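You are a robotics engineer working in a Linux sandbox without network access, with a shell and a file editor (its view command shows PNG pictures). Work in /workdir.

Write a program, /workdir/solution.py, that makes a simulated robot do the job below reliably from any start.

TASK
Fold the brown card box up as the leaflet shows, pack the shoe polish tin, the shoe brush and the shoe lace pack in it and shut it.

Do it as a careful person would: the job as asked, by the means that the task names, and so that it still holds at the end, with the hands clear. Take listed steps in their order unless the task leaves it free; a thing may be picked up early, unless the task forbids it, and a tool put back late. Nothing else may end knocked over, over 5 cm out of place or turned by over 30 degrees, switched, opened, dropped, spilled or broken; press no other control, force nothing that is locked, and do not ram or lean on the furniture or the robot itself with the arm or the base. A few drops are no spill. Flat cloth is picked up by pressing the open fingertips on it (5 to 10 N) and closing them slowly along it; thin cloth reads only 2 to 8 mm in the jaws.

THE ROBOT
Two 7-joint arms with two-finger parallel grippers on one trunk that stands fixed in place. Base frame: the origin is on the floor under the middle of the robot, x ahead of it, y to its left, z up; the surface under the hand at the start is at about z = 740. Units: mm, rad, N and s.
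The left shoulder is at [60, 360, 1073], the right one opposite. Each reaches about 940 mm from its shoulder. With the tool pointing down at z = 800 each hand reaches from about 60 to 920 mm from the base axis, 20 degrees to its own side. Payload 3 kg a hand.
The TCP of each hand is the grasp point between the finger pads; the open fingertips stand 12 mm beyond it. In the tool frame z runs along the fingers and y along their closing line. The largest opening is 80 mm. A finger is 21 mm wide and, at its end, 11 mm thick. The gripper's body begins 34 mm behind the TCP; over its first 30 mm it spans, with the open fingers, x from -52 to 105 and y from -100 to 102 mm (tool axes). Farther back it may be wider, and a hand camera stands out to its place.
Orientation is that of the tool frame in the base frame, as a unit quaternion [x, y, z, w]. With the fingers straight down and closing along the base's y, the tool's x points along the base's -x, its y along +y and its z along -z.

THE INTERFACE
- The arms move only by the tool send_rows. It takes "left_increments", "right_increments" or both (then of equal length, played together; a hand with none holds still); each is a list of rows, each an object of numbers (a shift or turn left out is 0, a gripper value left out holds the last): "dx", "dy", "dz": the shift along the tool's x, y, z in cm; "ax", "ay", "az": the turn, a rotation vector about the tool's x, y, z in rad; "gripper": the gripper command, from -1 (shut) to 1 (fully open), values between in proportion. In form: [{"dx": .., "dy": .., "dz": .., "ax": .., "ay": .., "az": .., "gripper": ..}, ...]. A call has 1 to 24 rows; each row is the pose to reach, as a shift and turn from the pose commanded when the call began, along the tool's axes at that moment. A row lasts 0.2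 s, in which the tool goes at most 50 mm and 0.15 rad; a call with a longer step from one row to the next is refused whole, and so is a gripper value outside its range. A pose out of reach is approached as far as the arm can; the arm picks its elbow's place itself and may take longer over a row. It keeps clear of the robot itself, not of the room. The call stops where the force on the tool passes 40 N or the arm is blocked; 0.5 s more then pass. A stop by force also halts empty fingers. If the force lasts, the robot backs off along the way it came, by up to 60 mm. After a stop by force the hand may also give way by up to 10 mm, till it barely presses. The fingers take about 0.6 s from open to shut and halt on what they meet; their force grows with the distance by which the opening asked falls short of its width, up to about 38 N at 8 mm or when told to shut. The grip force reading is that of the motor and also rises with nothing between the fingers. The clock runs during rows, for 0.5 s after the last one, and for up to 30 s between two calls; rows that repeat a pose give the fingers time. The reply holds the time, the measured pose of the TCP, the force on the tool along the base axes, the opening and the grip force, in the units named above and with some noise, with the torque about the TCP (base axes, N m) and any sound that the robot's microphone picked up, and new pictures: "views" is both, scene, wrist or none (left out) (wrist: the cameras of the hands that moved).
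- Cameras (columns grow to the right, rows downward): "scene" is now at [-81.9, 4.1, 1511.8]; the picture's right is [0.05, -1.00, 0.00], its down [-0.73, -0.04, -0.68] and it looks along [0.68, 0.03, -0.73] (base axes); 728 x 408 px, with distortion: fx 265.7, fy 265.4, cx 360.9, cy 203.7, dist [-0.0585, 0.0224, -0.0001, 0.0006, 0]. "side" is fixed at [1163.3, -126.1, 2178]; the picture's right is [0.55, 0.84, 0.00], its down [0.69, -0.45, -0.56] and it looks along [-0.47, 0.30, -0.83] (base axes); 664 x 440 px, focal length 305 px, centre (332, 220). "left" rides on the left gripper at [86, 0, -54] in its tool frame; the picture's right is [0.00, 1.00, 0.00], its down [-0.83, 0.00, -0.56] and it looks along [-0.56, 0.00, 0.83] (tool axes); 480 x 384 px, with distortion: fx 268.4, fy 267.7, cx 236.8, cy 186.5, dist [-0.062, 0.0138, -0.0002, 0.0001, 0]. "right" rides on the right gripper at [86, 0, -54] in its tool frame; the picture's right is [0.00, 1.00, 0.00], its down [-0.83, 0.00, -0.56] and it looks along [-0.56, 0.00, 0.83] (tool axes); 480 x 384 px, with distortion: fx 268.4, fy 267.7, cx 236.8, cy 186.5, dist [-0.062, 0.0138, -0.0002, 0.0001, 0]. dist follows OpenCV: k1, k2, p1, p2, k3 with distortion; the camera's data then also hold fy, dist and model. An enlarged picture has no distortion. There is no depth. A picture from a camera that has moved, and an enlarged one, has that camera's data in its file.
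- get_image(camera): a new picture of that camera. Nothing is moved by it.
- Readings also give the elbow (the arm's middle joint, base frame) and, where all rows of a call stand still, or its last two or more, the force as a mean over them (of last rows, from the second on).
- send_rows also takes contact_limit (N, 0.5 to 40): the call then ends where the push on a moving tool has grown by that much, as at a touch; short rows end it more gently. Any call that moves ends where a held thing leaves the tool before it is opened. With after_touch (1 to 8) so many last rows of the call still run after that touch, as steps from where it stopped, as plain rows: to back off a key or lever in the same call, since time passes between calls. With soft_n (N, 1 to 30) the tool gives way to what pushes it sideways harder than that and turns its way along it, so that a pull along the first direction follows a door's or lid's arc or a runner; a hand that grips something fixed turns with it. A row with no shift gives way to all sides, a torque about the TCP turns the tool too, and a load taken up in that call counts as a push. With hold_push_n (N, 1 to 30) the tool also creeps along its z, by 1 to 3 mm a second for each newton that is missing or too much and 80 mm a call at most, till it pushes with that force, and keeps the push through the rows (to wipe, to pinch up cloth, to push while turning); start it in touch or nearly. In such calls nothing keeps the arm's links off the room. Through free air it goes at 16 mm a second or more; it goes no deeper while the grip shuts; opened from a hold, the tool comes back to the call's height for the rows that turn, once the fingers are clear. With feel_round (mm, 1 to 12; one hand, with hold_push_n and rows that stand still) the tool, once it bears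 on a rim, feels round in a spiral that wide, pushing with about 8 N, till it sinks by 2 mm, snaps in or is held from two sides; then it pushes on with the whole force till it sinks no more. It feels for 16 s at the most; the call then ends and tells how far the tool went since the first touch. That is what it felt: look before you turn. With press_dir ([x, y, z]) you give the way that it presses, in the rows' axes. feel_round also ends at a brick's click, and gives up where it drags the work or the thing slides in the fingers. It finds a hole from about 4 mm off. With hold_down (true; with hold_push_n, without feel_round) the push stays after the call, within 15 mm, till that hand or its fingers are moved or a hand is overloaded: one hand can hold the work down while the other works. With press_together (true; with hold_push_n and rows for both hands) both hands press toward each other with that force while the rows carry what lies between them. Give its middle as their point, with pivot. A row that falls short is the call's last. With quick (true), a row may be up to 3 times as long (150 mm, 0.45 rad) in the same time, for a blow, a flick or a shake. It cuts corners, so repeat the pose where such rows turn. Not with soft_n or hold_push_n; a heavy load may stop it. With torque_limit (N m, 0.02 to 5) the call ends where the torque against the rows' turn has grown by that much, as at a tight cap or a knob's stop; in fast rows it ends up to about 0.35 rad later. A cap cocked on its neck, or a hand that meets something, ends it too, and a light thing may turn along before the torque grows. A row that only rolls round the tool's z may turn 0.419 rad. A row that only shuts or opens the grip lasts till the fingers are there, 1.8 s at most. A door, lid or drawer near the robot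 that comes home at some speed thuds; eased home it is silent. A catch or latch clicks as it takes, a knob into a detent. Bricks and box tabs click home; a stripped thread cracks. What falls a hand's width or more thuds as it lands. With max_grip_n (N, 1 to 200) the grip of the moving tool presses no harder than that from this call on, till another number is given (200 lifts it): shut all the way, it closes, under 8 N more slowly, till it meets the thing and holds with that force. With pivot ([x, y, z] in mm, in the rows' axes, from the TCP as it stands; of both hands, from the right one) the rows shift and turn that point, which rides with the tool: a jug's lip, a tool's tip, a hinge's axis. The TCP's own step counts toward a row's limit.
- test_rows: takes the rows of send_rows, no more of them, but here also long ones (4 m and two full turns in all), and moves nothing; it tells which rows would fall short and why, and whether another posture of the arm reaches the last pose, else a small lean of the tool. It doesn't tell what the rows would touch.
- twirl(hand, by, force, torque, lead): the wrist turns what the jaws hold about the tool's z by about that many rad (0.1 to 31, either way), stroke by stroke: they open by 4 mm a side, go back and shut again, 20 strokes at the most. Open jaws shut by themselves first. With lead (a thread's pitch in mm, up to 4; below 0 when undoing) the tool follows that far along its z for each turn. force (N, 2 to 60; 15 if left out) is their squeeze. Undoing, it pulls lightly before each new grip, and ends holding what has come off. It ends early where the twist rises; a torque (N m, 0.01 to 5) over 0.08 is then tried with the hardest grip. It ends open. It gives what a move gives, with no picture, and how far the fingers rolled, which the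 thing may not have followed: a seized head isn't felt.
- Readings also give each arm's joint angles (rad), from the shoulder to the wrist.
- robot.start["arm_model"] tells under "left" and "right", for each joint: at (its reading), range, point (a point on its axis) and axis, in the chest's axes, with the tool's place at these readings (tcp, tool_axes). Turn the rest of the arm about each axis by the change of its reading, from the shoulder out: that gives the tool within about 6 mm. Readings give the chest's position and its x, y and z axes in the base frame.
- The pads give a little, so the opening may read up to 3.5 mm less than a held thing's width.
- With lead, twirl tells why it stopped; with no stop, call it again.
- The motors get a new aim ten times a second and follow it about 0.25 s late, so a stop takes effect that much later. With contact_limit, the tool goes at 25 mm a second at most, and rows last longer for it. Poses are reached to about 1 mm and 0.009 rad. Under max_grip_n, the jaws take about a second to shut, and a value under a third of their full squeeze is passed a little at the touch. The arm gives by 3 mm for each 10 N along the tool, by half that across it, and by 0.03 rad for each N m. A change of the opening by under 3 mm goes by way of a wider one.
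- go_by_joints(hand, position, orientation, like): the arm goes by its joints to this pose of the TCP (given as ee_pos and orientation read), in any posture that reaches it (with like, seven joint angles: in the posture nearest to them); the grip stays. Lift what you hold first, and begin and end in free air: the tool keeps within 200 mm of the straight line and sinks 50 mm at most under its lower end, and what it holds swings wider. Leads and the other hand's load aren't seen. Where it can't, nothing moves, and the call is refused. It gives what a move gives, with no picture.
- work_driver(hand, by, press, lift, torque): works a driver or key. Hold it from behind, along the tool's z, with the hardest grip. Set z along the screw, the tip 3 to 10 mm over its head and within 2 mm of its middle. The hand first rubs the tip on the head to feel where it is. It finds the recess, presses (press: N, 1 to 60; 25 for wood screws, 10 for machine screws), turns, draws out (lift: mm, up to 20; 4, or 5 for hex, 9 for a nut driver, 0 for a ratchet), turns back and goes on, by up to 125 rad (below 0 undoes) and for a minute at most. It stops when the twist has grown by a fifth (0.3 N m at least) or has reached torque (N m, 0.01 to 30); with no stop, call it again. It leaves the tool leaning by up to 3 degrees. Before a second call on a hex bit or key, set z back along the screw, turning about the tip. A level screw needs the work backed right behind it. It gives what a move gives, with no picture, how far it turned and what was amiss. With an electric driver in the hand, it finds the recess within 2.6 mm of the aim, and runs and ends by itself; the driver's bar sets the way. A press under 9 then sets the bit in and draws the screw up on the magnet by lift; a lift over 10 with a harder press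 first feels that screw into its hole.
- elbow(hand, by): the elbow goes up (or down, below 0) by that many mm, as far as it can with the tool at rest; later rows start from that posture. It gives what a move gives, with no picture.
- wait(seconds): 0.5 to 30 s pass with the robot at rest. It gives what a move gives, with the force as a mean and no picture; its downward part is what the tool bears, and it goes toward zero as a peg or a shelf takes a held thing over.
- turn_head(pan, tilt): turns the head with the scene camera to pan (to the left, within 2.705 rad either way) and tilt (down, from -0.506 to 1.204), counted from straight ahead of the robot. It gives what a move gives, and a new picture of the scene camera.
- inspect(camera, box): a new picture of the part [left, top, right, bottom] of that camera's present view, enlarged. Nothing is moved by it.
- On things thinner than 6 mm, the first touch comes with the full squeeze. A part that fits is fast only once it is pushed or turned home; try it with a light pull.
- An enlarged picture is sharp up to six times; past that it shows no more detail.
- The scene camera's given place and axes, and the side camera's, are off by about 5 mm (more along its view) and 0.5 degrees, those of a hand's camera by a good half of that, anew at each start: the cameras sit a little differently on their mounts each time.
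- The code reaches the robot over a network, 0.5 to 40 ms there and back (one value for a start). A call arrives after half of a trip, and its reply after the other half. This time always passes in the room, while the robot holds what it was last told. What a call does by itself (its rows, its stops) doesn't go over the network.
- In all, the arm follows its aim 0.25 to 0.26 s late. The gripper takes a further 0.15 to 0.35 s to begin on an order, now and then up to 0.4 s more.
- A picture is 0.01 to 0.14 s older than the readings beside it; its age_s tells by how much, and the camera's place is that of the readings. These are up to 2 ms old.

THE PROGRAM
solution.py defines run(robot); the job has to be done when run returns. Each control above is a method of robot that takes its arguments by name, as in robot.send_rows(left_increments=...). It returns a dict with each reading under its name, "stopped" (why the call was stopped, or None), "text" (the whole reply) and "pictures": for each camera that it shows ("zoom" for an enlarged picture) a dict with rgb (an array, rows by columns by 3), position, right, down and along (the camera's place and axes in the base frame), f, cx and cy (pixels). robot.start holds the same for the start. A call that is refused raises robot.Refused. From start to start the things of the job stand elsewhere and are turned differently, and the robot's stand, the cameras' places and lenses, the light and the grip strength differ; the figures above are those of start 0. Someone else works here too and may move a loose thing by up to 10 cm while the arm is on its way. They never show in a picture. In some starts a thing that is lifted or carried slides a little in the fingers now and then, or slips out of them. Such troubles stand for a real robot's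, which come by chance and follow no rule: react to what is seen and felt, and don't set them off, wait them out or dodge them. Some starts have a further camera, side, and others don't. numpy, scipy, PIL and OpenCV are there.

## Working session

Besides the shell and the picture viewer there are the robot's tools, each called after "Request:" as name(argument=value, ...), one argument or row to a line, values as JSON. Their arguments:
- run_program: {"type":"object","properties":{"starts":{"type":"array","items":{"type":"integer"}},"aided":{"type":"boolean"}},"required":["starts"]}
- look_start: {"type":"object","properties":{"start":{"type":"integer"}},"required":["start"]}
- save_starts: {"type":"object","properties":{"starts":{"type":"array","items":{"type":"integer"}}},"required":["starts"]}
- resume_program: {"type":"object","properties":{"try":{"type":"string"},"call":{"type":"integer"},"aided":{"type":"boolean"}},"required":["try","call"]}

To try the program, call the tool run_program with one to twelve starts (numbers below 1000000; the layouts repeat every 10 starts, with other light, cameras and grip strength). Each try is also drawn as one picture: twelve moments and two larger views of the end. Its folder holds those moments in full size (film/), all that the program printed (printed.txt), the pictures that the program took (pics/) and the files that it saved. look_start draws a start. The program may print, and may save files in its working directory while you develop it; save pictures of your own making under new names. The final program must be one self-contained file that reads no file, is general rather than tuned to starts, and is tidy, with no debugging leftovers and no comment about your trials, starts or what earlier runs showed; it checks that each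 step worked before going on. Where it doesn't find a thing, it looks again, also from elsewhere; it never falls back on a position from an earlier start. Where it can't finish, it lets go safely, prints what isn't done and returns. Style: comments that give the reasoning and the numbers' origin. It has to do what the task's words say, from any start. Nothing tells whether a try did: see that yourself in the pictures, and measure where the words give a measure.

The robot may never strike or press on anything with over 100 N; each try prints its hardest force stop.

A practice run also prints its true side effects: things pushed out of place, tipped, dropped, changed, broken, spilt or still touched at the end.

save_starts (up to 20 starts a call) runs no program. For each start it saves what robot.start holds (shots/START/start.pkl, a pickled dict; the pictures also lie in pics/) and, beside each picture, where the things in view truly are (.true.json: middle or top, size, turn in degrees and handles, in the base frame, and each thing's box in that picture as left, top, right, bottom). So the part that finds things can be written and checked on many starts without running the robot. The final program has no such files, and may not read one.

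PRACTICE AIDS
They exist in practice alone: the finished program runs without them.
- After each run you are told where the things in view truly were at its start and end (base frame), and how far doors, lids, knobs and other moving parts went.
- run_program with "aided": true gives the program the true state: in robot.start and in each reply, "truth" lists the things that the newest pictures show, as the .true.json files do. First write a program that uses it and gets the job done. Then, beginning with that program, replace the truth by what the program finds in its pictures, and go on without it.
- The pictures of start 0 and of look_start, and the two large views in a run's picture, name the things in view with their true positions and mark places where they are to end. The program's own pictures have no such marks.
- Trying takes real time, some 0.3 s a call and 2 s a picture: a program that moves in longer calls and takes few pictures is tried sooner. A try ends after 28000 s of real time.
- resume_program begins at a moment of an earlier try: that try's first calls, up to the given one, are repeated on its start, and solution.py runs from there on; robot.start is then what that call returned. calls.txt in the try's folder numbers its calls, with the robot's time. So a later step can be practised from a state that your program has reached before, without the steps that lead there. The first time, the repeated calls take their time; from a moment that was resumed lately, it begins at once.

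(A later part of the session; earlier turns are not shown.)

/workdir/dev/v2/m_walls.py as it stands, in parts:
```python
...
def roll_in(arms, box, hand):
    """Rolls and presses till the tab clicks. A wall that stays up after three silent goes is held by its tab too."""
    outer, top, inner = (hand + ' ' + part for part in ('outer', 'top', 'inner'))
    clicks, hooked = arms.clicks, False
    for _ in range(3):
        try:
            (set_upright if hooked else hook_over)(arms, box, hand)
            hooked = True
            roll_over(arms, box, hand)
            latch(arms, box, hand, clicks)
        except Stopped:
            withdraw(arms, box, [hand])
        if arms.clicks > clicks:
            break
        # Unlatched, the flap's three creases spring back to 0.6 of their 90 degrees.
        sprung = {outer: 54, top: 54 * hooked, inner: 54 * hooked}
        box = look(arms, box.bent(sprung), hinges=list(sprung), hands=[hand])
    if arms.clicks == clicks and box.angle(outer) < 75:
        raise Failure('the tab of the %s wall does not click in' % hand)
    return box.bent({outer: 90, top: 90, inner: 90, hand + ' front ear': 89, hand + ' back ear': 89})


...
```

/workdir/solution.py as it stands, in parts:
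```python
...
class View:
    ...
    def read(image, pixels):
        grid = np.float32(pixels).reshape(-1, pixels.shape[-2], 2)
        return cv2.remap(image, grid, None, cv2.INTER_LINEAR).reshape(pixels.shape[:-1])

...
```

```bash
cd /workdir; python3 - <<'E'
p='dev/v2/m_walls.py'
s=open(p).read()
s=s.replace("after three silent goes","after four silent goes")
s=s.replace("""    clicks, hooked = arms.clicks, False
    for _ in range(3):""","""    clicks, hooked = arms.clicks, False
    for _ in range(4):""")
open(p,'w').write(s)
E
sh dev/mk.sh final; cp solution.py dev/final_084.py; rm -rf dev/v2_084; cp -r dev/v2 dev/v2_084; awk 'length>120' solution.py; wc -l solution.py; grep -n -i "dev\b\|debug\|trial\|start [0-9]\|open(\|truth\|pickle" solution.py; diff dev/final_076.py solution.py | head -150; cat dev/v2/a_motion.py
```

```text
1579 solution.py
674c674,675
<     """Takes the hands from wherever a move was stopped to their stations."""
---
>     """Takes the hands from wherever a move was stopped to their stations. A hand under load reads some mm off its
>     commanded pose, so that is read anew there, at rest in free air."""
678c679
<         ways[hand] = way + [shifted(rest, [0, 0, way[-1].tip[2] - rest.tip[2]]), rest]
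---
>         ways[hand] = way + [shifted(rest, [0, 0, way[-1].tip[2] - rest.tip[2]])] + [rest] * 4
679a681
>     arms.aim.update({hand: arms.measured(hand, 0) for hand in hands})
1040a1043,1062
> def hook_over(arms, box, hand):
>     """The inner finger sets the straight flap upright and bends its end inward, over the wall's top."""
>     at = partial(fork, box, hand)
>     arms.move(**{hand: [station(box, hand, gap=34), at(-115, 62, 27)]})
>     arms.move(14, **{hand: [at(-72, 60, 27), at(-42, 76, 27), at(-12, 84, 25)]})
>     arms.move(8, **{hand: [at(10, 80, 25), at(23, 68, 25)]})
> 
> 
> def set_upright(arms, box, hand):
>     """A flap that has sprung back from a first go is hooked over already, so the inner finger would pass above it
>     and press it on to the ears. The outer finger of the wide open hand sets it upright. The hand then tilts about
>     that finger, so that the inner one shuts on to the flap from above: against its end, it would wedge it."""
>     def outer_at(inward, h, tilt, gap):
>         return fork(box, hand, *([inward, h] + gap * ray(tilt)), tilt, gap)
>     arms.move(**{hand: [station(box, hand, gap=80), outer_at(-89, 32, 30, 80)]})
>     # At 53 degrees the inner finger is over a flap that slopes up by 50, and the gripper's body 14 mm over the table.
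>     arms.move(8, **{hand: [outer_at(-3, 32, 30, 80), outer_at(-3, 45, 53, 80)]})
>     arms.move(3, **{hand: [outer_at(-3, 45, 53, 61)] * 3 + [outer_at(-3, 43, 42, 48)]})
> 
> 
1042,1043c1064,1065
<     """The inner finger sets the flap upright, and goes on over the wall's top and down inside, folding the two top
<     creases; the outer finger comes down outside the wall and keeps it from giving way."""
---
>     """The inner finger goes down inside the wall, folding the two top creases; the outer finger comes down outside
>     the wall and keeps it from giving way."""
1045,1053d1066
<     if box.angle(hand + ' inner') < 25:
<         arms.move(**{hand: [station(box, hand, gap=34), at(-115, 62, 27)]})
<         arms.move(14, **{hand: [at(-72, 60, 27), at(-42, 76, 27), at(-12, 84, 25)]})
<         arms.move(8, **{hand: [at(10, 80, 25), at(23, 68, 25)]})
<     else:
<         # A flap that has sprung back from a first go is hooked over already, and it takes the outer finger of the
<         # wide open hand to set it upright.
<         arms.move(**{hand: [station(box, hand, gap=80), at(-20, 72, 30, 80)]})
<         arms.move(8, **{hand: at(66, 72, 30, 80)})
1056,1058c1069,1076
<     arms.grip(hand, 22)
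<     arms.move(5, **{hand: [at(19, 24, 0, 22), at(18, 13, 0, 22)]})
<     arms.move(3, **{hand: at(13.5, 13, 0, 22)})
---
>     if arms.grip(hand, 22) > 36:  # lengthwise, the inner wall holds the fingers 50 mm apart
>         raise Stopped('the side flap is wedged between the fingers')
>     for step, way in ((5, [at(19, 24, 0, 22), at(18, 13, 0, 22)]), (3, at(13.5, 13, 0, 22))):
>         # The robot may take the card between the fingers for a held thing, and stop as it gives way. That is no harm.
>         if not arms.attempt(step, **{hand: way}):
>             if not arms.lost_hold():
>                 raise Stopped('the side flap does not go down')
>             arms.move(step, **{hand: way})
1066a1085,1086
>     if arms.gap(hand) > 16:
>         raise Stopped('the inner wall does not come up against the outer one')
1082c1102
<     """Rolls and presses till the tab clicks. A wall that stays up after three silent goes is held by its tab too."""
---
>     """Rolls and presses till the tab clicks. A wall that stays up after four silent goes is held by its tab too."""
1084,1085c1104,1105
<     clicks = arms.clicks
<     for _ in range(3):
---
>     clicks, hooked = arms.clicks, False
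>     for _ in range(4):
1086a1107,1108
>             (set_upright if hooked else hook_over)(arms, box, hand)
>             hooked = True
1094c1116,1117
<         box = look(arms, box.bent({outer: 54, top: 54, inner: 54}), hinges=[outer, inner], hands=[hand])
---
>         sprung = {outer: 54, top: 54 * hooked, inner: 54 * hooked}
>         box = look(arms, box.bent(sprung), hinges=list(sprung), hands=[hand])
"""Folds a roll-end card box from its flat blank, packs three things in it and shuts it.

The order is the leaflet's: front and back wall up, four ears in, each side wall up and rolled in till its tab
clicks, then (after packing) wings and tuck flap in and lid shut. Three facts shape the way:
- Card springs back. A crease keeps about 0.6 of the angle that it was bent to (0.5 if only for a moment), so a
  panel that is to stand by itself is bent to 140 degrees or more and held there for some seconds.
- The light card slides under less than 1 N, so one hand holds it while the other folds.
- No finger gets under flat card on a table, so the blank is first slid till its front wall overhangs the edge.
After each step a model of the box is fitted to new pictures of the hands' cameras. That gives its place for the
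next step, and the angles of its creases, which tell whether the step worked.

Units are mm, degrees, N and s. A place on the box is (u, v, h): from the middle of its base toward the lid, to the
left, and up from the table. A finger is 21 wide and 11 thick at its end, 25 thick at 34 from the end, and the
gripper's body, 208 long, begins at 46 from the end: the ways of the hands are laid out to keep these off the card.
"""
from collections import namedtuple
from functools import partial

import cv2
import numpy as np
from scipy.spatial.transform import Rotation

SIDE = {'left': 1, 'right': -1}  # the sign of v on that hand's side
OTHER = {'left': 'right', 'right': 'left'}
TABLE = 740.0  # the table's height (the robot's data)
TIP = 12.0  # the fingertips stand this far beyond the TCP (the robot's data)
DOWN = np.diag([-1.0, 1.0, -1.0])  # the tool's axes with the fingers down and closing along y


class Failure(Exception):
    """The job cannot go on."""


class Stopped(Failure):
    """A move ended early."""


# ---------------------------------------------------------------------------------------------------------- moving

# tip: the point between the fingertips. yaw: the turn from DOWN about the vertical. lean: how far the fingers then
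# point toward x and toward y. gap: the opening to ask for.
Pose = namedtuple('Pose', 'tip yaw lean gap')


def sind(angle):
    return np.sin(np.radians(angle))


def cosd(angle):
    return np.cos(np.radians(angle))


def ray(angle):
    return np.array([cosd(angle), sind(angle)])


def turn(degrees):
    """The matrix of this rotation vector."""
    return Rotation.from_rotvec(np.radians(degrees)).as_matrix()


def axes(pose):
    return turn([pose.lean[1], -pose.lean[0], 0]) @ turn([0, 0, pose.yaw]) @ DOWN


def pose_from(hand, tip, frame, gap):
    """The pose with these tool axes. Its yaw is counted round the middle of that wrist's range, so that a blend
    of two poses never goes the way round that the wrist lacks."""
    z = frame[:, 2]
    slant = np.hypot(z[0], z[1])
    lean = np.degrees(np.arctan2(slant, -z[2])) * z[:2] / max(slant, 1e-9)
    flat = turn([lean[1], -lean[0], 0]).T @ frame @ DOWN
    yaw, middle = np.degrees(np.arctan2(flat[1, 0], flat[0, 0])), -50.0 * SIDE[hand]
    return Pose(np.asarray(tip, float), (yaw - middle + 180) % 360 - 180 + middle, lean, gap)


def shifted(pose, by):
    return pose._replace(tip=pose.tip + by)


def blend(start, end, share):
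    return Pose(*(a + (b - a) * share for a, b in zip(start, end)))


def row_count(start, end, step):
    """How many rows a leg takes: step mm each, and 0.135 rad, a tenth under the most that a row may turn."""
    spin = max(Rotation.from_matrix(axes(start).T @ axes(end)).magnitude(),
               np.radians(np.hypot(end.yaw - start.yaw, np.linalg.norm(end.lean - start.lean))))
    return int(max(1, np.ceil(np.linalg.norm(end.tip - start.tip) / step), np.ceil(spin / 0.135)))


def ways_in(given):
    """Takes each hand's pose or list of poses out of the arguments; the shorter list waits at its end."""
    ways = {hand: given.pop(hand) for hand in SIDE if hand in given}
    ways = {hand: [way] if isinstance(way, Pose) else list(way) for hand, way in ways.items()}
    legs = max(map(len, ways.values()))
    return {hand: way + way[-1:] * (legs - len(way)) for hand, way in ways.items()}


class Arms:
    """Moves the hands through poses in the base frame, and keeps the commanded poses that rows are counted from."""

    def __init__(self, robot):
        self.robot, self.reply, self.clicks = robot, robot.start, 0
        self.aim = {hand: self.measured(hand, self.gap(hand)) for hand in SIDE}
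        self.mounts = {hand: np.zeros(6) for hand in SIDE}

    def measured(self, hand, gap):
        frame = Rotation.from_quat(self.reply[hand + '_orientation']).as_matrix()
        return pose_from(hand, np.array(self.reply[hand + '_ee_pos']) + TIP * frame[:, 2], frame, gap)

    def gap(self, hand):
        return float(self.reply[hand + '_finger_gap'])

    def force(self, hand):
        return np.array(self.reply.get(hand + '_mean force', self.reply[hand + '_contact_force']), float)

    def lost_hold(self):
        return 'left the tool' in (self.reply['stopped'] or '')

    def raised(self, hand, by):
        return shifted(self.aim[hand], [0, 0, by])

    def rows(self, hand, poses):
        frame = axes(self.aim[hand])
        origin = self.aim[hand].tip - TIP * frame[:, 2]
        rows = []
        for pose in poses:
            goal = axes(pose)
            shift = frame.T @ (pose.tip - TIP * goal[:, 2] - origin) / 10
            spin = Rotation.from_matrix(frame.T @ goal).as_rotvec()
            numbers = [*shift, *spin, np.clip(pose.gap / 40 - 1, -1, 1)]
            rows.append(dict(zip(('dx', 'dy', 'dz', 'ax', 'ay', 'az', 'gripper'), map(float, numbers))))
        return rows

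    def attempt(self, step=40.0, views=None, **given):
        """Goes through the poses given as left and right, leg by leg together, step mm a row. A pose that is
        repeated is a pause of one row. The other arguments go to send_rows. Tells whether it got to the end."""
        ways = ways_in(given)
        paths, at = {hand: [] for hand in ways}, self.aim
        for poses in zip(*ways.values()):
            goal = dict(zip(ways, poses))
            count = max(row_count(at[hand], goal[hand], step) for hand in ways)
            for hand in ways:
                paths[hand] += [blend(at[hand], goal[hand], (k + 1) / count) for k in range(count)]
            at = goal
        total = max(map(len, paths.values()))
        for first in range(0, total, 24):
            part = {hand: path[first:first + 24] for hand, path in paths.items()}
            rows = {hand + '_increments': self.rows(hand, poses) for hand, poses in part.items()}
            if views and first + 24 >= total:
                given['views'] = views
            self.reply = self.robot.send_rows(**rows, **given)
            self.clicks += 'click' in (self.reply.get('heard') or '')
            if self.reply['stopped'] or 'out of reach' in self.reply['text']:
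                # A stop makes the measured pose the commanded one, for the resting hand too.
                for hand in SIDE if self.reply['stopped'] else part:
                    self.aim[hand] = self.measured(hand, self.aim[hand].gap)
                return False
            self.aim.update({hand: poses[-1] for hand, poses in part.items()})
        return True

    def move(self, step=40.0, **given):
        if not self.attempt(step, **given):
            raise Stopped(self.reply['stopped'] or 'a pose is out of reach')

    def grip(self, hand, gap, **options):
        self.aim[hand] = self.aim[hand]._replace(gap=gap)
        self.move(**{hand: self.aim[hand]}, **options)
        return self.gap(hand)

    def wait(self, seconds):
        self.reply = self.robot.wait(seconds=seconds)

    def views(self):
        """The hands' pictures in the newest reply."""
        poses = {hand: self.measured(hand, self.gap(hand)) for hand in SIDE}
        return [View(picture, hand, self.mounts[hand], poses)
                for hand, picture in self.reply['pictures'].items() if hand in SIDE]

    def visit(self, step=40.0, **given):
        """Moves, rests for two rows since a picture is older than its readings, and gives the moved hands' views."""
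        self.move(step, views='wrist', **{hand: way + way[-1:] * 2 for hand, way in ways_in(given).items()})
        return self.views()
```

Request:
run_program(
  starts=[130,131,132,133,134,135,136,137,138,139],
)

```text
start 130: the program ran to its end; ended at 655 s after 278 calls; force stops 0; side effects: none; picture: runs/084_start130/film.png
truly, at the start (base frame, mm): brown card box middle [659.0, 35.0, 741.0], turned -127.0 degrees; shoe polish tin middle [605.0, 292.0, 749.0], turned -121.0 degrees; brown card box inside top [662.0, 33.0, 742.0], turned -127.0 degrees; shoe brush middle [641.0, -268.0, 751.0], turned -54.0 degrees; shoe lace pack middle [736.0, -251.0, 749.0], turned -92.0 degrees; brown card box front wall middle [600.0, 80.0, 741.0], turned to 0.0 degrees (shut 90.0, open 0.0); brown card box left front ear middle [660.0, 158.0, 741.0], turned to -0.0 degrees (shut 90.0, open 0.0); brown card box right front ear middle [541.0, -1.0, 741.0], turned to -0.0 degrees (shut 90.0, open 0.0); brown card box left outer wall middle [723.0, 121.0, 741.0], turned to -0.0 degrees (shut 90.0, open 0.0); brown card box left wall top middle [740.0, 144.0, 741.0], turned to -0.0 degrees (shut 90.0, open 0.0); brown card box right outer wall middle [595.0, -50.0, 741.0], turned to -0.0 degrees (shut 90.0, open 0.0); brown card box right inner wall middle [561.0, -95.0, 741.0], turned to -0.0 degrees (shut 90.0, open 0.0); brown card box left inner wall middle [757.0, 166.0, 741.0], turned to -0.0 degrees (shut 90.0, open 0.0); brown card box right wall top middle [578.0, -73.0, 741.0], turned to -0.0 degrees (shut 90.0, open 0.0); brown card box back wall middle [719.0, -10.0, 741.0], turned to -0.0 degrees (shut 90.0, open 0.0); brown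 card box right back ear middle [658.0, -88.0, 741.0], turned to 0.0 degrees (shut 90.0, open 0.0)
truly, at the end (base frame, mm): brown card box middle [594.0, 24.0, 741.0], turned -94.0 degrees; shoe polish tin middle [594.0, 61.0, 751.0], turned -123.0 degrees; brown card box inside top [598.0, 24.0, 742.0], turned -94.0 degrees; shoe brush middle [591.0, -20.0, 753.0], turned 175.0 degrees; shoe lace pack middle [591.0, 16.0, 751.0], turned 175.0 degrees; brown card box right wall top middle [588.0, -54.0, 793.0], turned to 87.5 degrees (shut 90.0, open 0.0); brown card box right back ear middle [615.0, -56.0, 765.0], turned to 89.4 degrees (shut 90.0, open 0.0); brown card box right outer wall middle [588.0, -56.0, 767.0], turned to 89.5 degrees (shut 90.0, open 0.0); brown card box right inner wall middle [588.0, -51.0, 768.0], turned to 91.7 degrees (shut 90.0, open 0.0); brown card box right lid wing middle [588.0, -48.0, 772.0], turned to 89.2 degrees (shut 90.0, open 0.0); brown card box right front ear middle [558.0, -52.0, 767.0], turned to 89.4 degrees (shut 90.0, open 0.0); brown card box left wall top middle [600.0, 103.0, 793.0], turned to 87.9 degrees (shut 90.0, open 0.0); brown card box left front ear middle [570.0, 105.0, 767.0], turned to 89.4 degrees (shut 90.0, open 0.0); brown card box left outer wall middle [600.0, 105.0, 767.0], turned to 89.5 degrees (shut 90.0, open 0.0); brown card box left lid wing middle [599.0, 97.0, 772.0], turned to 88.8 degrees (shut 90.0, open 0.0); brown card box left inner wall middle [600.0, 100.0, 768.0], turned to 91.3 degrees (shut 90.0, open 0.0)
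truly, parts that move: brown card box front wall turns from 90 (shut) to 0 (open) degrees: 0 at the start, 0 to 139.3 on the way, 85.3 at the end; brown card box left front ear turns from 90 (shut) to 0 (open) degrees: -0 at the start, -3.6 to 155.6 on the way, 89.4 at the end; brown card box right front ear turns from 90 (shut) to 0 (open) degrees: -0 at the start, -3.6 to 156.7 on the way, 89.4 at the end; brown card box left outer wall turns from 90 (shut) to 0 (open) degrees: -0 at the start, -2.2 to 90.6 on the way, 89.5 at the end; brown card box left wall top turns from 90 (shut) to 0 (open) degrees: -0 at the start, -0.2 to 93 on the way, 87.9 at the end; brown card box right outer wall turns from 90 (shut) to 0 (open) degrees: -0 at the start, -1.9 to 90.9 on the way, 89.5 at the end; brown card box right inner wall turns from 90 (shut) to 0 (open) degrees: -0 at the start, -0 to 108.3 on the way, 91.7 at the end; brown card box left inner wall turns from 90 (shut) to 0 (open) degrees: -0 at the start, -0 to 108.6 on the way, 91.3 at the end
The box is folded, packed and shut.

start 131: the program ran to its end; ended at 643 s after 272 calls; force stops 0; side effects: none; picture: runs/084_start131/film.png
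truly, at the start (base frame, mm): brown card box middle [640.0, 74.0, 741.0], turned -71.0 degrees; shoe polish tin middle [625.0, 293.0, 749.0], turned -71.0 degrees; brown card box inside top [644.0, 75.0, 742.0], turned -71.0 degrees; shoe brush middle [624.0, -272.0, 751.0], turned -96.0 degrees; shoe lace pack middle [733.0, -318.0, 749.0], turned -86.0 degrees; brown card box left inner wall middle [588.0, 228.0, 741.0], turned to -0.0 degrees (shut 90.0, open 0.0); brown card box left wall top middle [597.0, 202.0, 741.0], turned to -0.0 degrees (shut 90.0, open 0.0); brown card box left front ear middle [540.0, 145.0, 741.0], turned to -0.0 degrees (shut 90.0, open 0.0); brown card box left outer wall middle [606.0, 175.0, 741.0], turned to -0.0 degrees (shut 90.0, open 0.0); brown card box left back ear middle [678.0, 191.0, 741.0], turned to 0.0 degrees (shut 90.0, open 0.0); brown card box front wall middle [570.0, 50.0, 741.0], turned to 0.0 degrees (shut 90.0, open 0.0); brown card box right inner wall middle [692.0, -81.0, 741.0], turned to -0.0 degrees (shut 90.0, open 0.0); brown card box left lid wing middle [753.0, 208.0, 741.0], turned to 0.0 degrees (shut 90.0, open 0.0); brown card box back wall middle [711.0, 97.0, 741.0], turned to -0.0 degrees (shut 90.0, open 0.0); brown card box right wall top middle [684.0, -55.0, 741.0], turned to -0.0 degrees (shut 90.0, open 0.0); brown card box right front ear middle [603.0, -44.0, 741.0], turned to -0.0 degrees (shut 90.0, open 0.0)
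truly, at the end (base frame, mm): brown card box middle [589.0, -14.0, 741.0], turned -92.0 degrees; shoe polish tin middle [590.0, 21.0, 751.0], turned -75.0 degrees; brown card box inside top [593.0, -14.0, 742.0], turned -92.0 degrees; shoe brush middle [591.0, -59.0, 753.0], turned 175.0 degrees; shoe lace pack middle [583.0, -24.0, 751.0], turned 179.0 degrees; brown card box right wall top middle [587.0, -93.0, 793.0], turned to 87.6 degrees (shut 90.0, open 0.0); brown card box right back ear middle [614.0, -93.0, 765.0], turned to 89.4 degrees (shut 90.0, open 0.0); brown card box right outer wall middle [587.0, -95.0, 767.0], turned to 89.5 degrees (shut 90.0, open 0.0); brown card box right inner wall middle [587.0, -90.0, 768.0], turned to 91.6 degrees (shut 90.0, open 0.0); brown card box right lid wing middle [586.0, -87.0, 772.0], turned to 90.3 degrees (shut 90.0, open 0.0); brown card box left wall top middle [591.0, 65.0, 793.0], turned to 89.8 degrees (shut 90.0, open 0.0); brown card box right front ear middle [557.0, -92.0, 767.0], turned to 89.4 degrees (shut 90.0, open 0.0); brown card box left front ear middle [561.0, 65.0, 767.0], turned to 89.4 degrees (shut 90.0, open 0.0); brown card box left outer wall middle [591.0, 67.0, 767.0], turned to 89.5 degrees (shut 90.0, open 0.0); brown card box left inner wall middle [591.0, 62.0, 768.0], turned to 89.4 degrees (shut 90.0, open 0.0); brown card box left lid wing middle [590.0, 58.0, 772.0], turned to 90.1 degrees (shut 90.0, open 0.0)
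truly, parts that move: brown card box left inner wall turns from 90 (shut) to 0 (open) degrees: -0 at the start, -0 to 105.5 on the way, 89.4 at the end; brown card box left wall top turns from 90 (shut) to 0 (open) degrees: -0 at the start, -0.8 to 92.2 on the way, 89.8 at the end; brown card box left front ear turns from 90 (shut) to 0 (open) degrees: -0 at the start, -1.9 to 158 on the way, 89.4 at the end; brown card box left outer wall turns from 90 (shut) to 0 (open) degrees: -0 at the start, -2 to 90.7 on the way, 89.5 at the end; brown card box left back ear turns from 90 (shut) to 0 (open) degrees: 0 at the start, -3.9 to 150.9 on the way, 89.3 at the end; brown card box front wall turns from 90 (shut) to 0 (open) degrees: 0 at the start, 0 to 138.2 on the way, 85.7 at the end; brown card box right inner wall turns from 90 (shut) to 0 (open) degrees: -0 at the start, -0 to 109 on the way, 91.6 at the end; brown card box left lid wing turns from 90 (shut) to 0 (open) degrees: 0 at the start, -1.3 to 163.2 on the way, 90.1 at the end
The box is folded, packed and shut.

start 132: the program ran to its end; ended at 699 s after 301 calls; force stops 0; side effects: none; picture: runs/084_start132/film.png
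truly, at the start (base frame, mm): brown card box middle [638.0, 65.0, 741.0], turned -61.0 degrees; shoe polish tin middle [667.0, 319.0, 749.0], turned -68.0 degrees; brown card box inside top [642.0, 67.0, 742.0], turned -61.0 degrees; shoe brush middle [610.0, -318.0, 751.0], turned -91.0 degrees; shoe lace pack middle [732.0, -312.0, 749.0], turned -77.0 degrees; brown card box right front ear middle [623.0, -57.0, 741.0], turned to -0.0 degrees (shut 90.0, open 0.0); brown card box right inner wall middle [718.0, -77.0, 741.0], turned to -0.0 degrees (shut 90.0, open 0.0); brown card box right wall top middle [705.0, -53.0, 741.0], turned to -0.0 degrees (shut 90.0, open 0.0); brown card box right outer wall middle [691.0, -28.0, 741.0], turned to -0.0 degrees (shut 90.0, open 0.0); brown card box left inner wall middle [558.0, 207.0, 741.0], turned to -0.0 degrees (shut 90.0, open 0.0); brown card box left wall top middle [572.0, 183.0, 741.0], turned to -0.0 degrees (shut 90.0, open 0.0); brown card box left front ear middle [526.0, 116.0, 741.0], turned to -0.0 degrees (shut 90.0, open 0.0); brown card box front wall middle [574.0, 29.0, 741.0], turned to 0.0 degrees (shut 90.0, open 0.0); brown card box left outer wall middle [586.0, 158.0, 741.0], turned to -0.0 degrees (shut 90.0, open 0.0); brown card box left back ear middle [653.0, 187.0, 741.0], turned to 0.0 degrees (shut 90.0, open 0.0); brown card box right back ear middle [750.0, 14.0, 741.0], turned to 0.0 degrees (shut 90.0, open 0.0)
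truly, at the end (base frame, mm): brown card box middle [593.0, 4.0, 741.0], turned -92.0 degrees; shoe polish tin middle [592.0, 42.0, 751.0], turned -63.0 degrees; brown card box inside top [597.0, 4.0, 742.0], turned -92.0 degrees; shoe brush middle [596.0, -40.0, 753.0], turned -174.0 degrees; shoe lace pack middle [592.0, -4.0, 751.0], turned 178.0 degrees; brown card box right wall top middle [591.0, -75.0, 793.0], turned to 87.4 degrees (shut 90.0, open 0.0); brown card box right back ear middle [618.0, -75.0, 765.0], turned to 89.4 degrees (shut 90.0, open 0.0); brown card box right outer wall middle [591.0, -77.0, 767.0], turned to 89.5 degrees (shut 90.0, open 0.0); brown card box right inner wall middle [591.0, -72.0, 768.0], turned to 91.8 degrees (shut 90.0, open 0.0); brown card box right lid wing middle [591.0, -69.0, 772.0], turned to 89.6 degrees (shut 90.0, open 0.0); brown card box left wall top middle [596.0, 83.0, 793.0], turned to 89.6 degrees (shut 90.0, open 0.0); brown card box right front ear middle [561.0, -74.0, 767.0], turned to 89.4 degrees (shut 90.0, open 0.0); brown card box left front ear middle [566.0, 83.0, 767.0], turned to 89.4 degrees (shut 90.0, open 0.0); brown card box left outer wall middle [596.0, 85.0, 767.0], turned to 89.5 degrees (shut 90.0, open 0.0); brown card box left lid wing middle [595.0, 77.0, 772.0], turned to 88.8 degrees (shut 90.0, open 0.0); brown card box left inner wall middle [596.0, 80.0, 768.0], turned to 89.6 degrees (shut 90.0, open 0.0)
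truly, parts that move: brown card box right front ear turns from 90 (shut) to 0 (open) degrees: -0 at the start, -2.7 to 155.9 on the way, 89.4 at the end; brown card box right inner wall turns from 90 (shut) to 0 (open) degrees: -0 at the start, -0 to 108.5 on the way, 91.8 at the end; brown card box right wall top turns from 90 (shut) to 0 (open) degrees: -0 at the start, -0.5 to 88.8 on the way, 87.4 at the end; brown card box right outer wall turns from 90 (shut) to 0 (open) degrees: -0 at the start, -2 to 91.1 on the way, 89.5 at the end; brown card box left inner wall turns from 90 (shut) to 0 (open) degrees: -0 at the start, -0 to 104 on the way, 89.6 at the end; brown card box left wall top turns from 90 (shut) to 0 (open) degrees: -0 at the start, -0.4 to 92.2 on the way, 89.6 at the end; brown card box left front ear turns from 90 (shut) to 0 (open) degrees: -0 at the start, -2.7 to 154.9 on the way, 89.4 at the end; brown card box front wall turns from 90 (shut) to 0 (open) degrees: 0 at the start, 0 to 138.7 on the way, 85.7 at the end
The box is folded, packed and shut.

start 133: the program ran to its end; ended at 659 s after 277 calls; force stops 0; side effects: none; picture: runs/084_start133/film.png
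truly, at the start (base frame, mm): brown card box middle [647.0, 76.0, 741.0], turned -110.0 degrees; shoe polish tin middle [619.0, 326.0, 749.0], turned -111.0 degrees; brown card box inside top [651.0, 75.0, 742.0], turned -110.0 degrees; shoe brush middle [657.0, -292.0, 751.0], turned -103.0 degrees; shoe lace pack middle [726.0, -321.0, 749.0], turned -86.0 degrees; brown card box left front ear middle [612.0, 194.0, 741.0], turned to -0.0 degrees (shut 90.0, open 0.0); brown card box left outer wall middle [683.0, 177.0, 741.0], turned to -0.0 degrees (shut 90.0, open 0.0); brown card box left wall top middle [692.0, 204.0, 741.0], turned to -0.0 degrees (shut 90.0, open 0.0); brown card box left inner wall middle [701.0, 230.0, 741.0], turned to -0.0 degrees (shut 90.0, open 0.0); brown card box front wall middle [577.0, 101.0, 741.0], turned to 0.0 degrees (shut 90.0, open 0.0); brown card box left back ear middle [749.0, 145.0, 741.0], turned to 0.0 degrees (shut 90.0, open 0.0); brown card box back wall middle [717.0, 51.0, 741.0], turned to -0.0 degrees (shut 90.0, open 0.0); brown card box right front ear middle [545.0, 7.0, 741.0], turned to -0.0 degrees (shut 90.0, open 0.0); brown card box left lid wing middle [818.0, 113.0, 741.0], turned to 0.0 degrees (shut 90.0, open 0.0); brown card box right outer wall middle [611.0, -25.0, 741.0], turned to -0.0 degrees (shut 90.0, open 0.0); brown card box lid middle [786.0, 27.0, 741.0], turned to -0.0 degrees (shut 90.0, open 0.0)
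truly, at the end (base frame, mm): brown card box middle [597.0, -3.0, 741.0], turned -92.0 degrees; shoe polish tin middle [600.0, 33.0, 751.0], turned -112.0 degrees; brown card box inside top [601.0, -3.0, 742.0], turned -92.0 degrees; shoe brush middle [602.0, -49.0, 753.0], turned -178.0 degrees; shoe lace pack middle [601.0, -12.0, 751.0], turned 178.0 degrees; brown card box right wall top middle [594.0, -82.0, 793.0], turned to 86.8 degrees (shut 90.0, open 0.0); brown card box right back ear middle [621.0, -83.0, 765.0], turned to 89.4 degrees (shut 90.0, open 0.0); brown card box right outer wall middle [594.0, -84.0, 767.0], turned to 89.5 degrees (shut 90.0, open 0.0); brown card box right inner wall middle [594.0, -79.0, 768.0], turned to 92.4 degrees (shut 90.0, open 0.0); brown card box right lid wing middle [594.0, -75.0, 772.0], turned to 92.5 degrees (shut 90.0, open 0.0); brown card box left wall top middle [599.0, 76.0, 793.0], turned to 89.9 degrees (shut 90.0, open 0.0); brown card box right front ear middle [564.0, -81.0, 767.0], turned to 89.4 degrees (shut 90.0, open 0.0); brown card box left front ear middle [570.0, 76.0, 767.0], turned to 89.4 degrees (shut 90.0, open 0.0); brown card box left outer wall middle [599.0, 78.0, 767.0], turned to 89.5 degrees (shut 90.0, open 0.0); brown card box left lid wing middle [598.0, 70.0, 772.0], turned to 88.8 degrees (shut 90.0, open 0.0); brown card box left inner wall middle [599.0, 73.0, 768.0], turned to 89.3 degrees (shut 90.0, open 0.0)
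truly, parts that move: brown card box left front ear turns from 90 (shut) to 0 (open) degrees: -0 at the start, -4 to 157.5 on the way, 89.4 at the end; brown card box left outer wall turns from 90 (shut) to 0 (open) degrees: -0 at the start, -2.1 to 90.7 on the way, 89.5 at the end; brown card box left wall top turns from 90 (shut) to 0 (open) degrees: -0 at the start, -0.2 to 92 on the way, 89.9 at the end; brown card box left inner wall turns from 90 (shut) to 0 (open) degrees: -0 at the start, -0 to 107.6 on the way, 89.3 at the end; brown card box front wall turns from 90 (shut) to 0 (open) degrees: 0 at the start, 0 to 139.5 on the way, 85.5 at the end; brown card box left back ear turns from 90 (shut) to 0 (open) degrees: 0 at the start, -3.9 to 153 on the way, 89.3 at the end; brown card box back wall turns from 90 (shut) to 0 (open) degrees: -0 at the start, -0 to 91.4 on the way, 91.4 at the end; brown card box right front ear turns from 90 (shut) to 0 (open) degrees: -0 at the start, -4 to 156.7 on the way, 89.4 at the end
The box is folded, packed and shut.

start 134: the program ran to its end; ended at 634 s after 271 calls; force stops 0; side effects: none; picture: runs/084_start134/film.png
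truly, at the start (base frame, mm): brown card box middle [645.0, 62.0, 741.0], turned -66.0 degrees; shoe polish tin middle [640.0, 306.0, 749.0], turned -111.0 degrees; brown card box inside top [649.0, 63.0, 742.0], turned -66.0 degrees; shoe brush middle [627.0, -278.0, 751.0], turned -88.0 degrees; shoe lace pack middle [725.0, -288.0, 749.0], turned -90.0 degrees; brown card box left inner wall middle [580.0, 211.0, 741.0], turned to -0.0 degrees (shut 90.0, open 0.0); brown card box left wall top middle [591.0, 186.0, 741.0], turned to -0.0 degrees (shut 90.0, open 0.0); brown card box left back ear middle [672.0, 182.0, 741.0], turned to 0.0 degrees (shut 90.0, open 0.0); brown card box left outer wall middle [602.0, 160.0, 741.0], turned to -0.0 degrees (shut 90.0, open 0.0); brown card box left lid wing middle [745.0, 205.0, 741.0], turned to 0.0 degrees (shut 90.0, open 0.0); brown card box left front ear middle [538.0, 123.0, 741.0], turned to -0.0 degrees (shut 90.0, open 0.0); brown card box back wall middle [713.0, 91.0, 741.0], turned to -0.0 degrees (shut 90.0, open 0.0); brown card box lid middle [780.0, 121.0, 741.0], turned to -0.0 degrees (shut 90.0, open 0.0); brown card box front wall middle [577.0, 32.0, 741.0], turned to 0.0 degrees (shut 90.0, open 0.0); brown card box tuck flap middle [845.0, 149.0, 741.0], turned to -0.0 degrees (shut 90.0, open 0.0); brown card box right back ear middle [751.0, 0.0, 741.0], turned to 0.0 degrees (shut 90.0, open 0.0)
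truly, at the end (base frame, mm): brown card box middle [598.0, 6.0, 741.0], turned -93.0 degrees; shoe polish tin middle [608.0, 42.0, 751.0], turned -120.0 degrees; brown card box inside top [602.0, 6.0, 742.0], turned -93.0 degrees; shoe brush middle [600.0, -38.0, 753.0], turned 174.0 degrees; shoe lace pack middle [601.0, -3.0, 751.0], turned 177.0 degrees; brown card box right wall top middle [594.0, -73.0, 793.0], turned to 87.1 degrees (shut 90.0, open 0.0); brown card box right back ear middle [621.0, -74.0, 765.0], turned to 89.4 degrees (shut 90.0, open 0.0); brown card box right outer wall middle [594.0, -75.0, 767.0], turned to 89.5 degrees (shut 90.0, open 0.0); brown card box right inner wall middle [594.0, -70.0, 768.0], turned to 92.1 degrees (shut 90.0, open 0.0); brown card box right lid wing middle [594.0, -67.0, 772.0], turned to 88.9 degrees (shut 90.0, open 0.0); brown card box right front ear middle [564.0, -71.0, 767.0], turned to 89.5 degrees (shut 90.0, open 0.0); brown card box left wall top middle [602.0, 85.0, 793.0], turned to 89.6 degrees (shut 90.0, open 0.0); brown card box left front ear middle [572.0, 86.0, 767.0], turned to 89.4 degrees (shut 90.0, open 0.0); brown card box left outer wall middle [602.0, 87.0, 767.0], turned to 89.5 degrees (shut 90.0, open 0.0); brown card box left lid wing middle [601.0, 79.0, 772.0], turned to 88.8 degrees (shut 90.0, open 0.0); brown card box left inner wall middle [602.0, 82.0, 768.0], turned to 89.6 degrees (shut 90.0, open 0.0)
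truly, parts that move: brown card box left inner wall turns from 90 (shut) to 0 (open) degrees: -0 at the start, -0 to 108.1 on the way, 89.6 at the end; brown card box left wall top turns from 90 (shut) to 0 (open) degrees: -0 at the start, -0.5 to 91.6 on the way, 89.6 at the end; brown card box left back ear turns from 90 (shut) to 0 (open) degrees: 0 at the start, -4.2 to 151.9 on the way, 89.3 at the end; brown card box left outer wall turns from 90 (shut) to 0 (open) degrees: -0 at the start, -2.5 to 90.7 on the way, 89.5 at the end; brown card box left lid wing turns from 90 (shut) to 0 (open) degrees: 0 at the start, -1.3 to 162 on the way, 88.8 at the end; brown card box left front ear turns from 90 (shut) to 0 (open) degrees: -0 at the start, -3.1 to 156.1 on the way, 89.4 at the end; brown card box back wall turns from 90 (shut) to 0 (open) degrees: -0 at the start, -0 to 91.4 on the way, 91.4 at the end; brown card box lid turns from 90 (shut) to 0 (open) degrees: -0 at the start, -1.6 to 91.1 on the way, 90.9 at the end
The box is folded, packed and shut.

start 135: the program ran to its end; ended at 652 s after 276 calls; force stops 0; side effects: none; picture: runs/084_start135/film.png
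truly, at the start (base frame, mm): brown card box middle [631.0, -54.0, 741.0], turned -103.0 degrees; shoe polish tin middle [666.0, 297.0, 749.0], turned -101.0 degrees; brown card box inside top [635.0, -55.0, 742.0], turned -103.0 degrees; shoe brush middle [619.0, -309.0, 751.0], turned -75.0 degrees; shoe lace pack middle [727.0, -329.0, 749.0], turned -82.0 degrees; brown card box right inner wall middle [594.0, -212.0, 741.0], turned to -0.0 degrees (shut 90.0, open 0.0); brown card box right wall top middle [600.0, -185.0, 741.0], turned to -0.0 degrees (shut 90.0, open 0.0); brown card box left front ear middle [583.0, 59.0, 741.0], turned to -0.0 degrees (shut 90.0, open 0.0); brown card box left inner wall middle [668.0, 105.0, 741.0], turned to -0.0 degrees (shut 90.0, open 0.0); brown card box left wall top middle [662.0, 78.0, 741.0], turned to -0.0 degrees (shut 90.0, open 0.0); brown card box left outer wall middle [655.0, 50.0, 741.0], turned to -0.0 degrees (shut 90.0, open 0.0); brown card box right outer wall middle [606.0, -158.0, 741.0], turned to -0.0 degrees (shut 90.0, open 0.0); brown card box right back ear middle [679.0, -167.0, 741.0], turned to 0.0 degrees (shut 90.0, open 0.0); brown card box front wall middle [559.0, -37.0, 741.0], turned to 0.0 degrees (shut 90.0, open 0.0); brown card box right front ear middle [537.0, -134.0, 741.0], turned to -0.0 degrees (shut 90.0, open 0.0); brown card box left back ear middle [724.0, 26.0, 741.0], turned to 0.0 degrees (shut 90.0, open 0.0)
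truly, at the end (base frame, mm): brown card box middle [599.0, -5.0, 741.0], turned -90.0 degrees; shoe polish tin middle [596.0, 32.0, 751.0], turned -99.0 degrees; brown card box inside top [603.0, -5.0, 742.0], turned -90.0 degrees; shoe brush middle [601.0, -50.0, 753.0], turned -180.0 degrees; shoe lace pack middle [596.0, -12.0, 751.0], turned 180.0 degrees; brown card box right wall top middle [598.0, -83.0, 793.0], turned to 86.6 degrees (shut 90.0, open 0.0); brown card box right back ear middle [626.0, -83.0, 765.0], turned to 89.4 degrees (shut 90.0, open 0.0); brown card box right outer wall middle [598.0, -86.0, 767.0], turned to 89.5 degrees (shut 90.0, open 0.0); brown card box right inner wall middle [598.0, -81.0, 768.0], turned to 92.6 degrees (shut 90.0, open 0.0); brown card box right lid wing middle [598.0, -77.0, 772.0], turned to 90.3 degrees (shut 90.0, open 0.0); brown card box left wall top middle [599.0, 74.0, 793.0], turned to 89.7 degrees (shut 90.0, open 0.0); brown card box right front ear middle [569.0, -83.0, 767.0], turned to 89.4 degrees (shut 90.0, open 0.0); brown card box left front ear middle [569.0, 74.0, 767.0], turned to 89.4 degrees (shut 90.0, open 0.0); brown card box left outer wall middle [599.0, 76.0, 767.0], turned to 89.5 degrees (shut 90.0, open 0.0); brown card box left lid wing middle [598.0, 68.0, 772.0], turned to 88.8 degrees (shut 90.0, open 0.0); brown card box left inner wall middle [599.0, 71.0, 768.0], turned to 89.5 degrees (shut 90.0, open 0.0)
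truly, parts that move: brown card box right inner wall turns from 90 (shut) to 0 (open) degrees: -0 at the start, -0 to 114 on the way, 92.6 at the end; brown card box right wall top turns from 90 (shut) to 0 (open) degrees: -0 at the start, -0.6 to 88.6 on the way, 86.6 at the end; brown card box left front ear turns from 90 (shut) to 0 (open) degrees: -0 at the start, -5.6 to 155.8 on the way, 89.4 at the end; brown card box left inner wall turns from 90 (shut) to 0 (open) degrees: -0 at the start, -0 to 107.5 on the way, 89.5 at the end; brown card box left wall top turns from 90 (shut) to 0 (open) degrees: -0 at the start, -0.2 to 91.6 on the way, 89.7 at the end; brown card box left outer wall turns from 90 (shut) to 0 (open) degrees: -0 at the start, -2.5 to 90.7 on the way, 89.5 at the end; brown card box right outer wall turns from 90 (shut) to 0 (open) degrees: -0 at the start, -2 to 91.2 on the way, 89.5 at the end; brown card box right back ear turns from 90 (shut) to 0 (open) degrees: 0 at the start, -1.1 to 154 on the way, 89.4 at the end
The box is folded, packed and shut.

start 136: the program ran to its end; ended at 665 s after 287 calls; force stops 0; side effects: none; picture: runs/084_start136/film.png
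truly, at the start (base frame, mm): brown card box middle [654.0, 24.0, 741.0], turned -62.0 degrees; shoe polish tin middle [661.0, 277.0, 749.0], turned -99.0 degrees; brown card box inside top [657.0, 26.0, 742.0], turned -62.0 degrees; shoe brush middle [640.0, -274.0, 751.0], turned -59.0 degrees; shoe lace pack middle [740.0, -285.0, 749.0], turned -90.0 degrees; brown card box left inner wall middle [578.0, 168.0, 741.0], turned to -0.0 degrees (shut 90.0, open 0.0); brown card box left wall top middle [591.0, 144.0, 741.0], turned to -0.0 degrees (shut 90.0, open 0.0); brown card box left outer wall middle [604.0, 119.0, 741.0], turned to -0.0 degrees (shut 90.0, open 0.0); brown card box left back ear middle [672.0, 145.0, 741.0], turned to 0.0 degrees (shut 90.0, open 0.0); brown card box right front ear middle [635.0, -98.0, 741.0], turned to -0.0 degrees (shut 90.0, open 0.0); brown card box left front ear middle [543.0, 78.0, 741.0], turned to -0.0 degrees (shut 90.0, open 0.0); brown card box left lid wing middle [744.0, 174.0, 741.0], turned to 0.0 degrees (shut 90.0, open 0.0); brown card box right inner wall middle [729.0, -121.0, 741.0], turned to -0.0 degrees (shut 90.0, open 0.0); brown card box right wall top middle [716.0, -96.0, 741.0], turned to -0.0 degrees (shut 90.0, open 0.0); brown card box right outer wall middle [703.0, -71.0, 741.0], turned to -0.0 degrees (shut 90.0, open 0.0); brown card box front wall middle [588.0, -11.0, 741.0], turned to 0.0 degrees (shut 90.0, open 0.0)
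truly, at the end (base frame, mm): brown card box middle [596.0, 2.0, 741.0], turned -88.0 degrees; shoe polish tin middle [593.0, 41.0, 751.0], turned -99.0 degrees; brown card box inside top [600.0, 2.0, 742.0], turned -88.0 degrees; shoe brush middle [599.0, -40.0, 753.0], turned -176.0 degrees; shoe lace pack middle [594.0, -4.0, 751.0], turned -178.0 degrees; brown card box right wall top middle [598.0, -77.0, 793.0], turned to 85.9 degrees (shut 90.0, open 0.0); brown card box right back ear middle [625.0, -76.0, 765.0], turned to 89.4 degrees (shut 90.0, open 0.0); brown card box right outer wall middle [598.0, -79.0, 767.0], turned to 89.5 degrees (shut 90.0, open 0.0); brown card box right inner wall middle [598.0, -74.0, 768.0], turned to 93.3 degrees (shut 90.0, open 0.0); brown card box right lid wing middle [597.0, -71.0, 772.0], turned to 90.6 degrees (shut 90.0, open 0.0); brown card box left wall top middle [593.0, 80.0, 793.0], turned to 89.7 degrees (shut 90.0, open 0.0); brown card box right front ear middle [568.0, -78.0, 767.0], turned to 89.4 degrees (shut 90.0, open 0.0); brown card box left front ear middle [564.0, 79.0, 767.0], turned to 89.4 degrees (shut 90.0, open 0.0); brown card box left outer wall middle [593.0, 83.0, 767.0], turned to 89.5 degrees (shut 90.0, open 0.0); brown card box left lid wing middle [593.0, 74.0, 772.0], turned to 88.8 degrees (shut 90.0, open 0.0); brown card box left inner wall middle [593.0, 77.0, 768.0], turned to 89.5 degrees (shut 90.0, open 0.0)
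truly, parts that move: brown card box left inner wall turns from 90 (shut) to 0 (open) degrees: -0 at the start, -0 to 107.4 on the way, 89.5 at the end; brown card box left wall top turns from 90 (shut) to 0 (open) degrees: -0 at the start, -0.3 to 91.2 on the way, 89.7 at the end; brown card box left outer wall turns from 90 (shut) to 0 (open) degrees: -0 at the start, -2.6 to 90.7 on the way, 89.5 at the end; brown card box left back ear turns from 90 (shut) to 0 (open) degrees: 0 at the start, -3.9 to 157.3 on the way, 89.3 at the end; brown card box right front ear turns from 90 (shut) to 0 (open) degrees: -0 at the start, -4.4 to 156.2 on the way, 89.4 at the end; brown card box left front ear turns from 90 (shut) to 0 (open) degrees: -0 at the start, -4.4 to 154.6 on the way, 89.4 at the end; brown card box left lid wing turns from 90 (shut) to 0 (open) degrees: 0 at the start, -1.3 to 163.1 on the way, 88.8 at the end; brown card box right inner wall turns from 90 (shut) to 0 (open) degrees: -0 at the start, -0 to 115.5 on the way, 93.3 at the end
The box is folded, packed and shut.

start 137: the program ran to its end; ended at 636 s after 272 calls; force stops 0; side effects: none; picture: runs/084_start137/film.png
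truly, at the start (base frame, mm): brown card box middle [633.0, -49.0, 741.0], turned -105.0 degrees; shoe polish tin middle [669.0, 330.0, 749.0], turned -91.0 degrees; brown card box inside top [637.0, -50.0, 742.0], turned -105.0 degrees; shoe brush middle [623.0, -312.0, 751.0], turned -101.0 degrees; shoe lace pack middle [736.0, -328.0, 749.0], turned -91.0 degrees; brown card box left front ear middle [588.0, 66.0, 741.0], turned to -0.0 degrees (shut 90.0, open 0.0); brown card box left inner wall middle [674.0, 109.0, 741.0], turned to -0.0 degrees (shut 90.0, open 0.0); brown card box left wall top middle [667.0, 82.0, 741.0], turned to -0.0 degrees (shut 90.0, open 0.0); brown card box left outer wall middle [660.0, 55.0, 741.0], turned to -0.0 degrees (shut 90.0, open 0.0); brown card box front wall middle [561.0, -30.0, 741.0], turned to 0.0 degrees (shut 90.0, open 0.0); brown card box right inner wall middle [592.0, -206.0, 741.0], turned to -0.0 degrees (shut 90.0, open 0.0); brown card box left back ear middle [729.0, 29.0, 741.0], turned to 0.0 degrees (shut 90.0, open 0.0); brown card box right wall top middle [599.0, -180.0, 741.0], turned to -0.0 degrees (shut 90.0, open 0.0); brown card box right outer wall middle [606.0, -152.0, 741.0], turned to -0.0 degrees (shut 90.0, open 0.0); brown card box right back ear middle [679.0, -163.0, 741.0], turned to 0.0 degrees (shut 90.0, open 0.0); brown card box right front ear middle [538.0, -126.0, 741.0], turned to -0.0 degrees (shut 90.0, open 0.0)
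truly, at the end (base frame, mm): brown card box middle [595.0, 12.0, 741.0], turned -92.0 degrees; shoe polish tin middle [594.0, 50.0, 751.0], turned -101.0 degrees; brown card box inside top [599.0, 12.0, 742.0], turned -92.0 degrees; shoe brush middle [592.0, -32.0, 753.0], turned 178.0 degrees; shoe lace pack middle [590.0, 4.0, 751.0], turned 177.0 degrees; brown card box right wall top middle [592.0, -67.0, 793.0], turned to 87.1 degrees (shut 90.0, open 0.0); brown card box right back ear middle [619.0, -68.0, 765.0], turned to 89.4 degrees (shut 90.0, open 0.0); brown card box right outer wall middle [592.0, -69.0, 767.0], turned to 89.5 degrees (shut 90.0, open 0.0); brown card box right inner wall middle [592.0, -64.0, 768.0], turned to 92.1 degrees (shut 90.0, open 0.0); brown card box right lid wing middle [592.0, -60.0, 772.0], turned to 90.0 degrees (shut 90.0, open 0.0); brown card box left wall top middle [599.0, 91.0, 793.0], turned to 87.8 degrees (shut 90.0, open 0.0); brown card box right front ear middle [562.0, -65.0, 767.0], turned to 89.4 degrees (shut 90.0, open 0.0); brown card box left front ear middle [569.0, 92.0, 767.0], turned to 89.4 degrees (shut 90.0, open 0.0); brown card box left outer wall middle [599.0, 93.0, 767.0], turned to 89.5 degrees (shut 90.0, open 0.0); brown card box left inner wall middle [598.0, 88.0, 768.0], turned to 91.4 degrees (shut 90.0, open 0.0); brown card box left lid wing middle [598.0, 85.0, 772.0], turned to 88.9 degrees (shut 90.0, open 0.0)
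truly, parts that move: brown card box left front ear turns from 90 (shut) to 0 (open) degrees: -0 at the start, -3.3 to 155.9 on the way, 89.4 at the end; brown card box left inner wall turns from 90 (shut) to 0 (open) degrees: -0 at the start, -0 to 108.3 on the way, 91.4 at the end; brown card box left wall top turns from 90 (shut) to 0 (open) degrees: -0 at the start, -0.2 to 92.5 on the way, 87.8 at the end; brown card box left outer wall turns from 90 (shut) to 0 (open) degrees: -0 at the start, -2.3 to 90.6 on the way, 89.5 at the end; brown card box front wall turns from 90 (shut) to 0 (open) degrees: 0 at the start, 0 to 139.1 on the way, 85.7 at the end; brown card box right inner wall turns from 90 (shut) to 0 (open) degrees: -0 at the start, -0 to 108.2 on the way, 92.1 at the end; brown card box left back ear turns from 90 (shut) to 0 (open) degrees: 0 at the start, -4.1 to 152.6 on the way, 89.3 at the end; brown card box right wall top turns from 90 (shut) to 0 (open) degrees: -0 at the start, -0.5 to 88.1 on the way, 87.1 at the end
The box is folded, packed and shut.

start 138: the program ran to its end; ended at 649 s after 275 calls; force stops 0; side effects: none; picture: runs/084_start138/film.png
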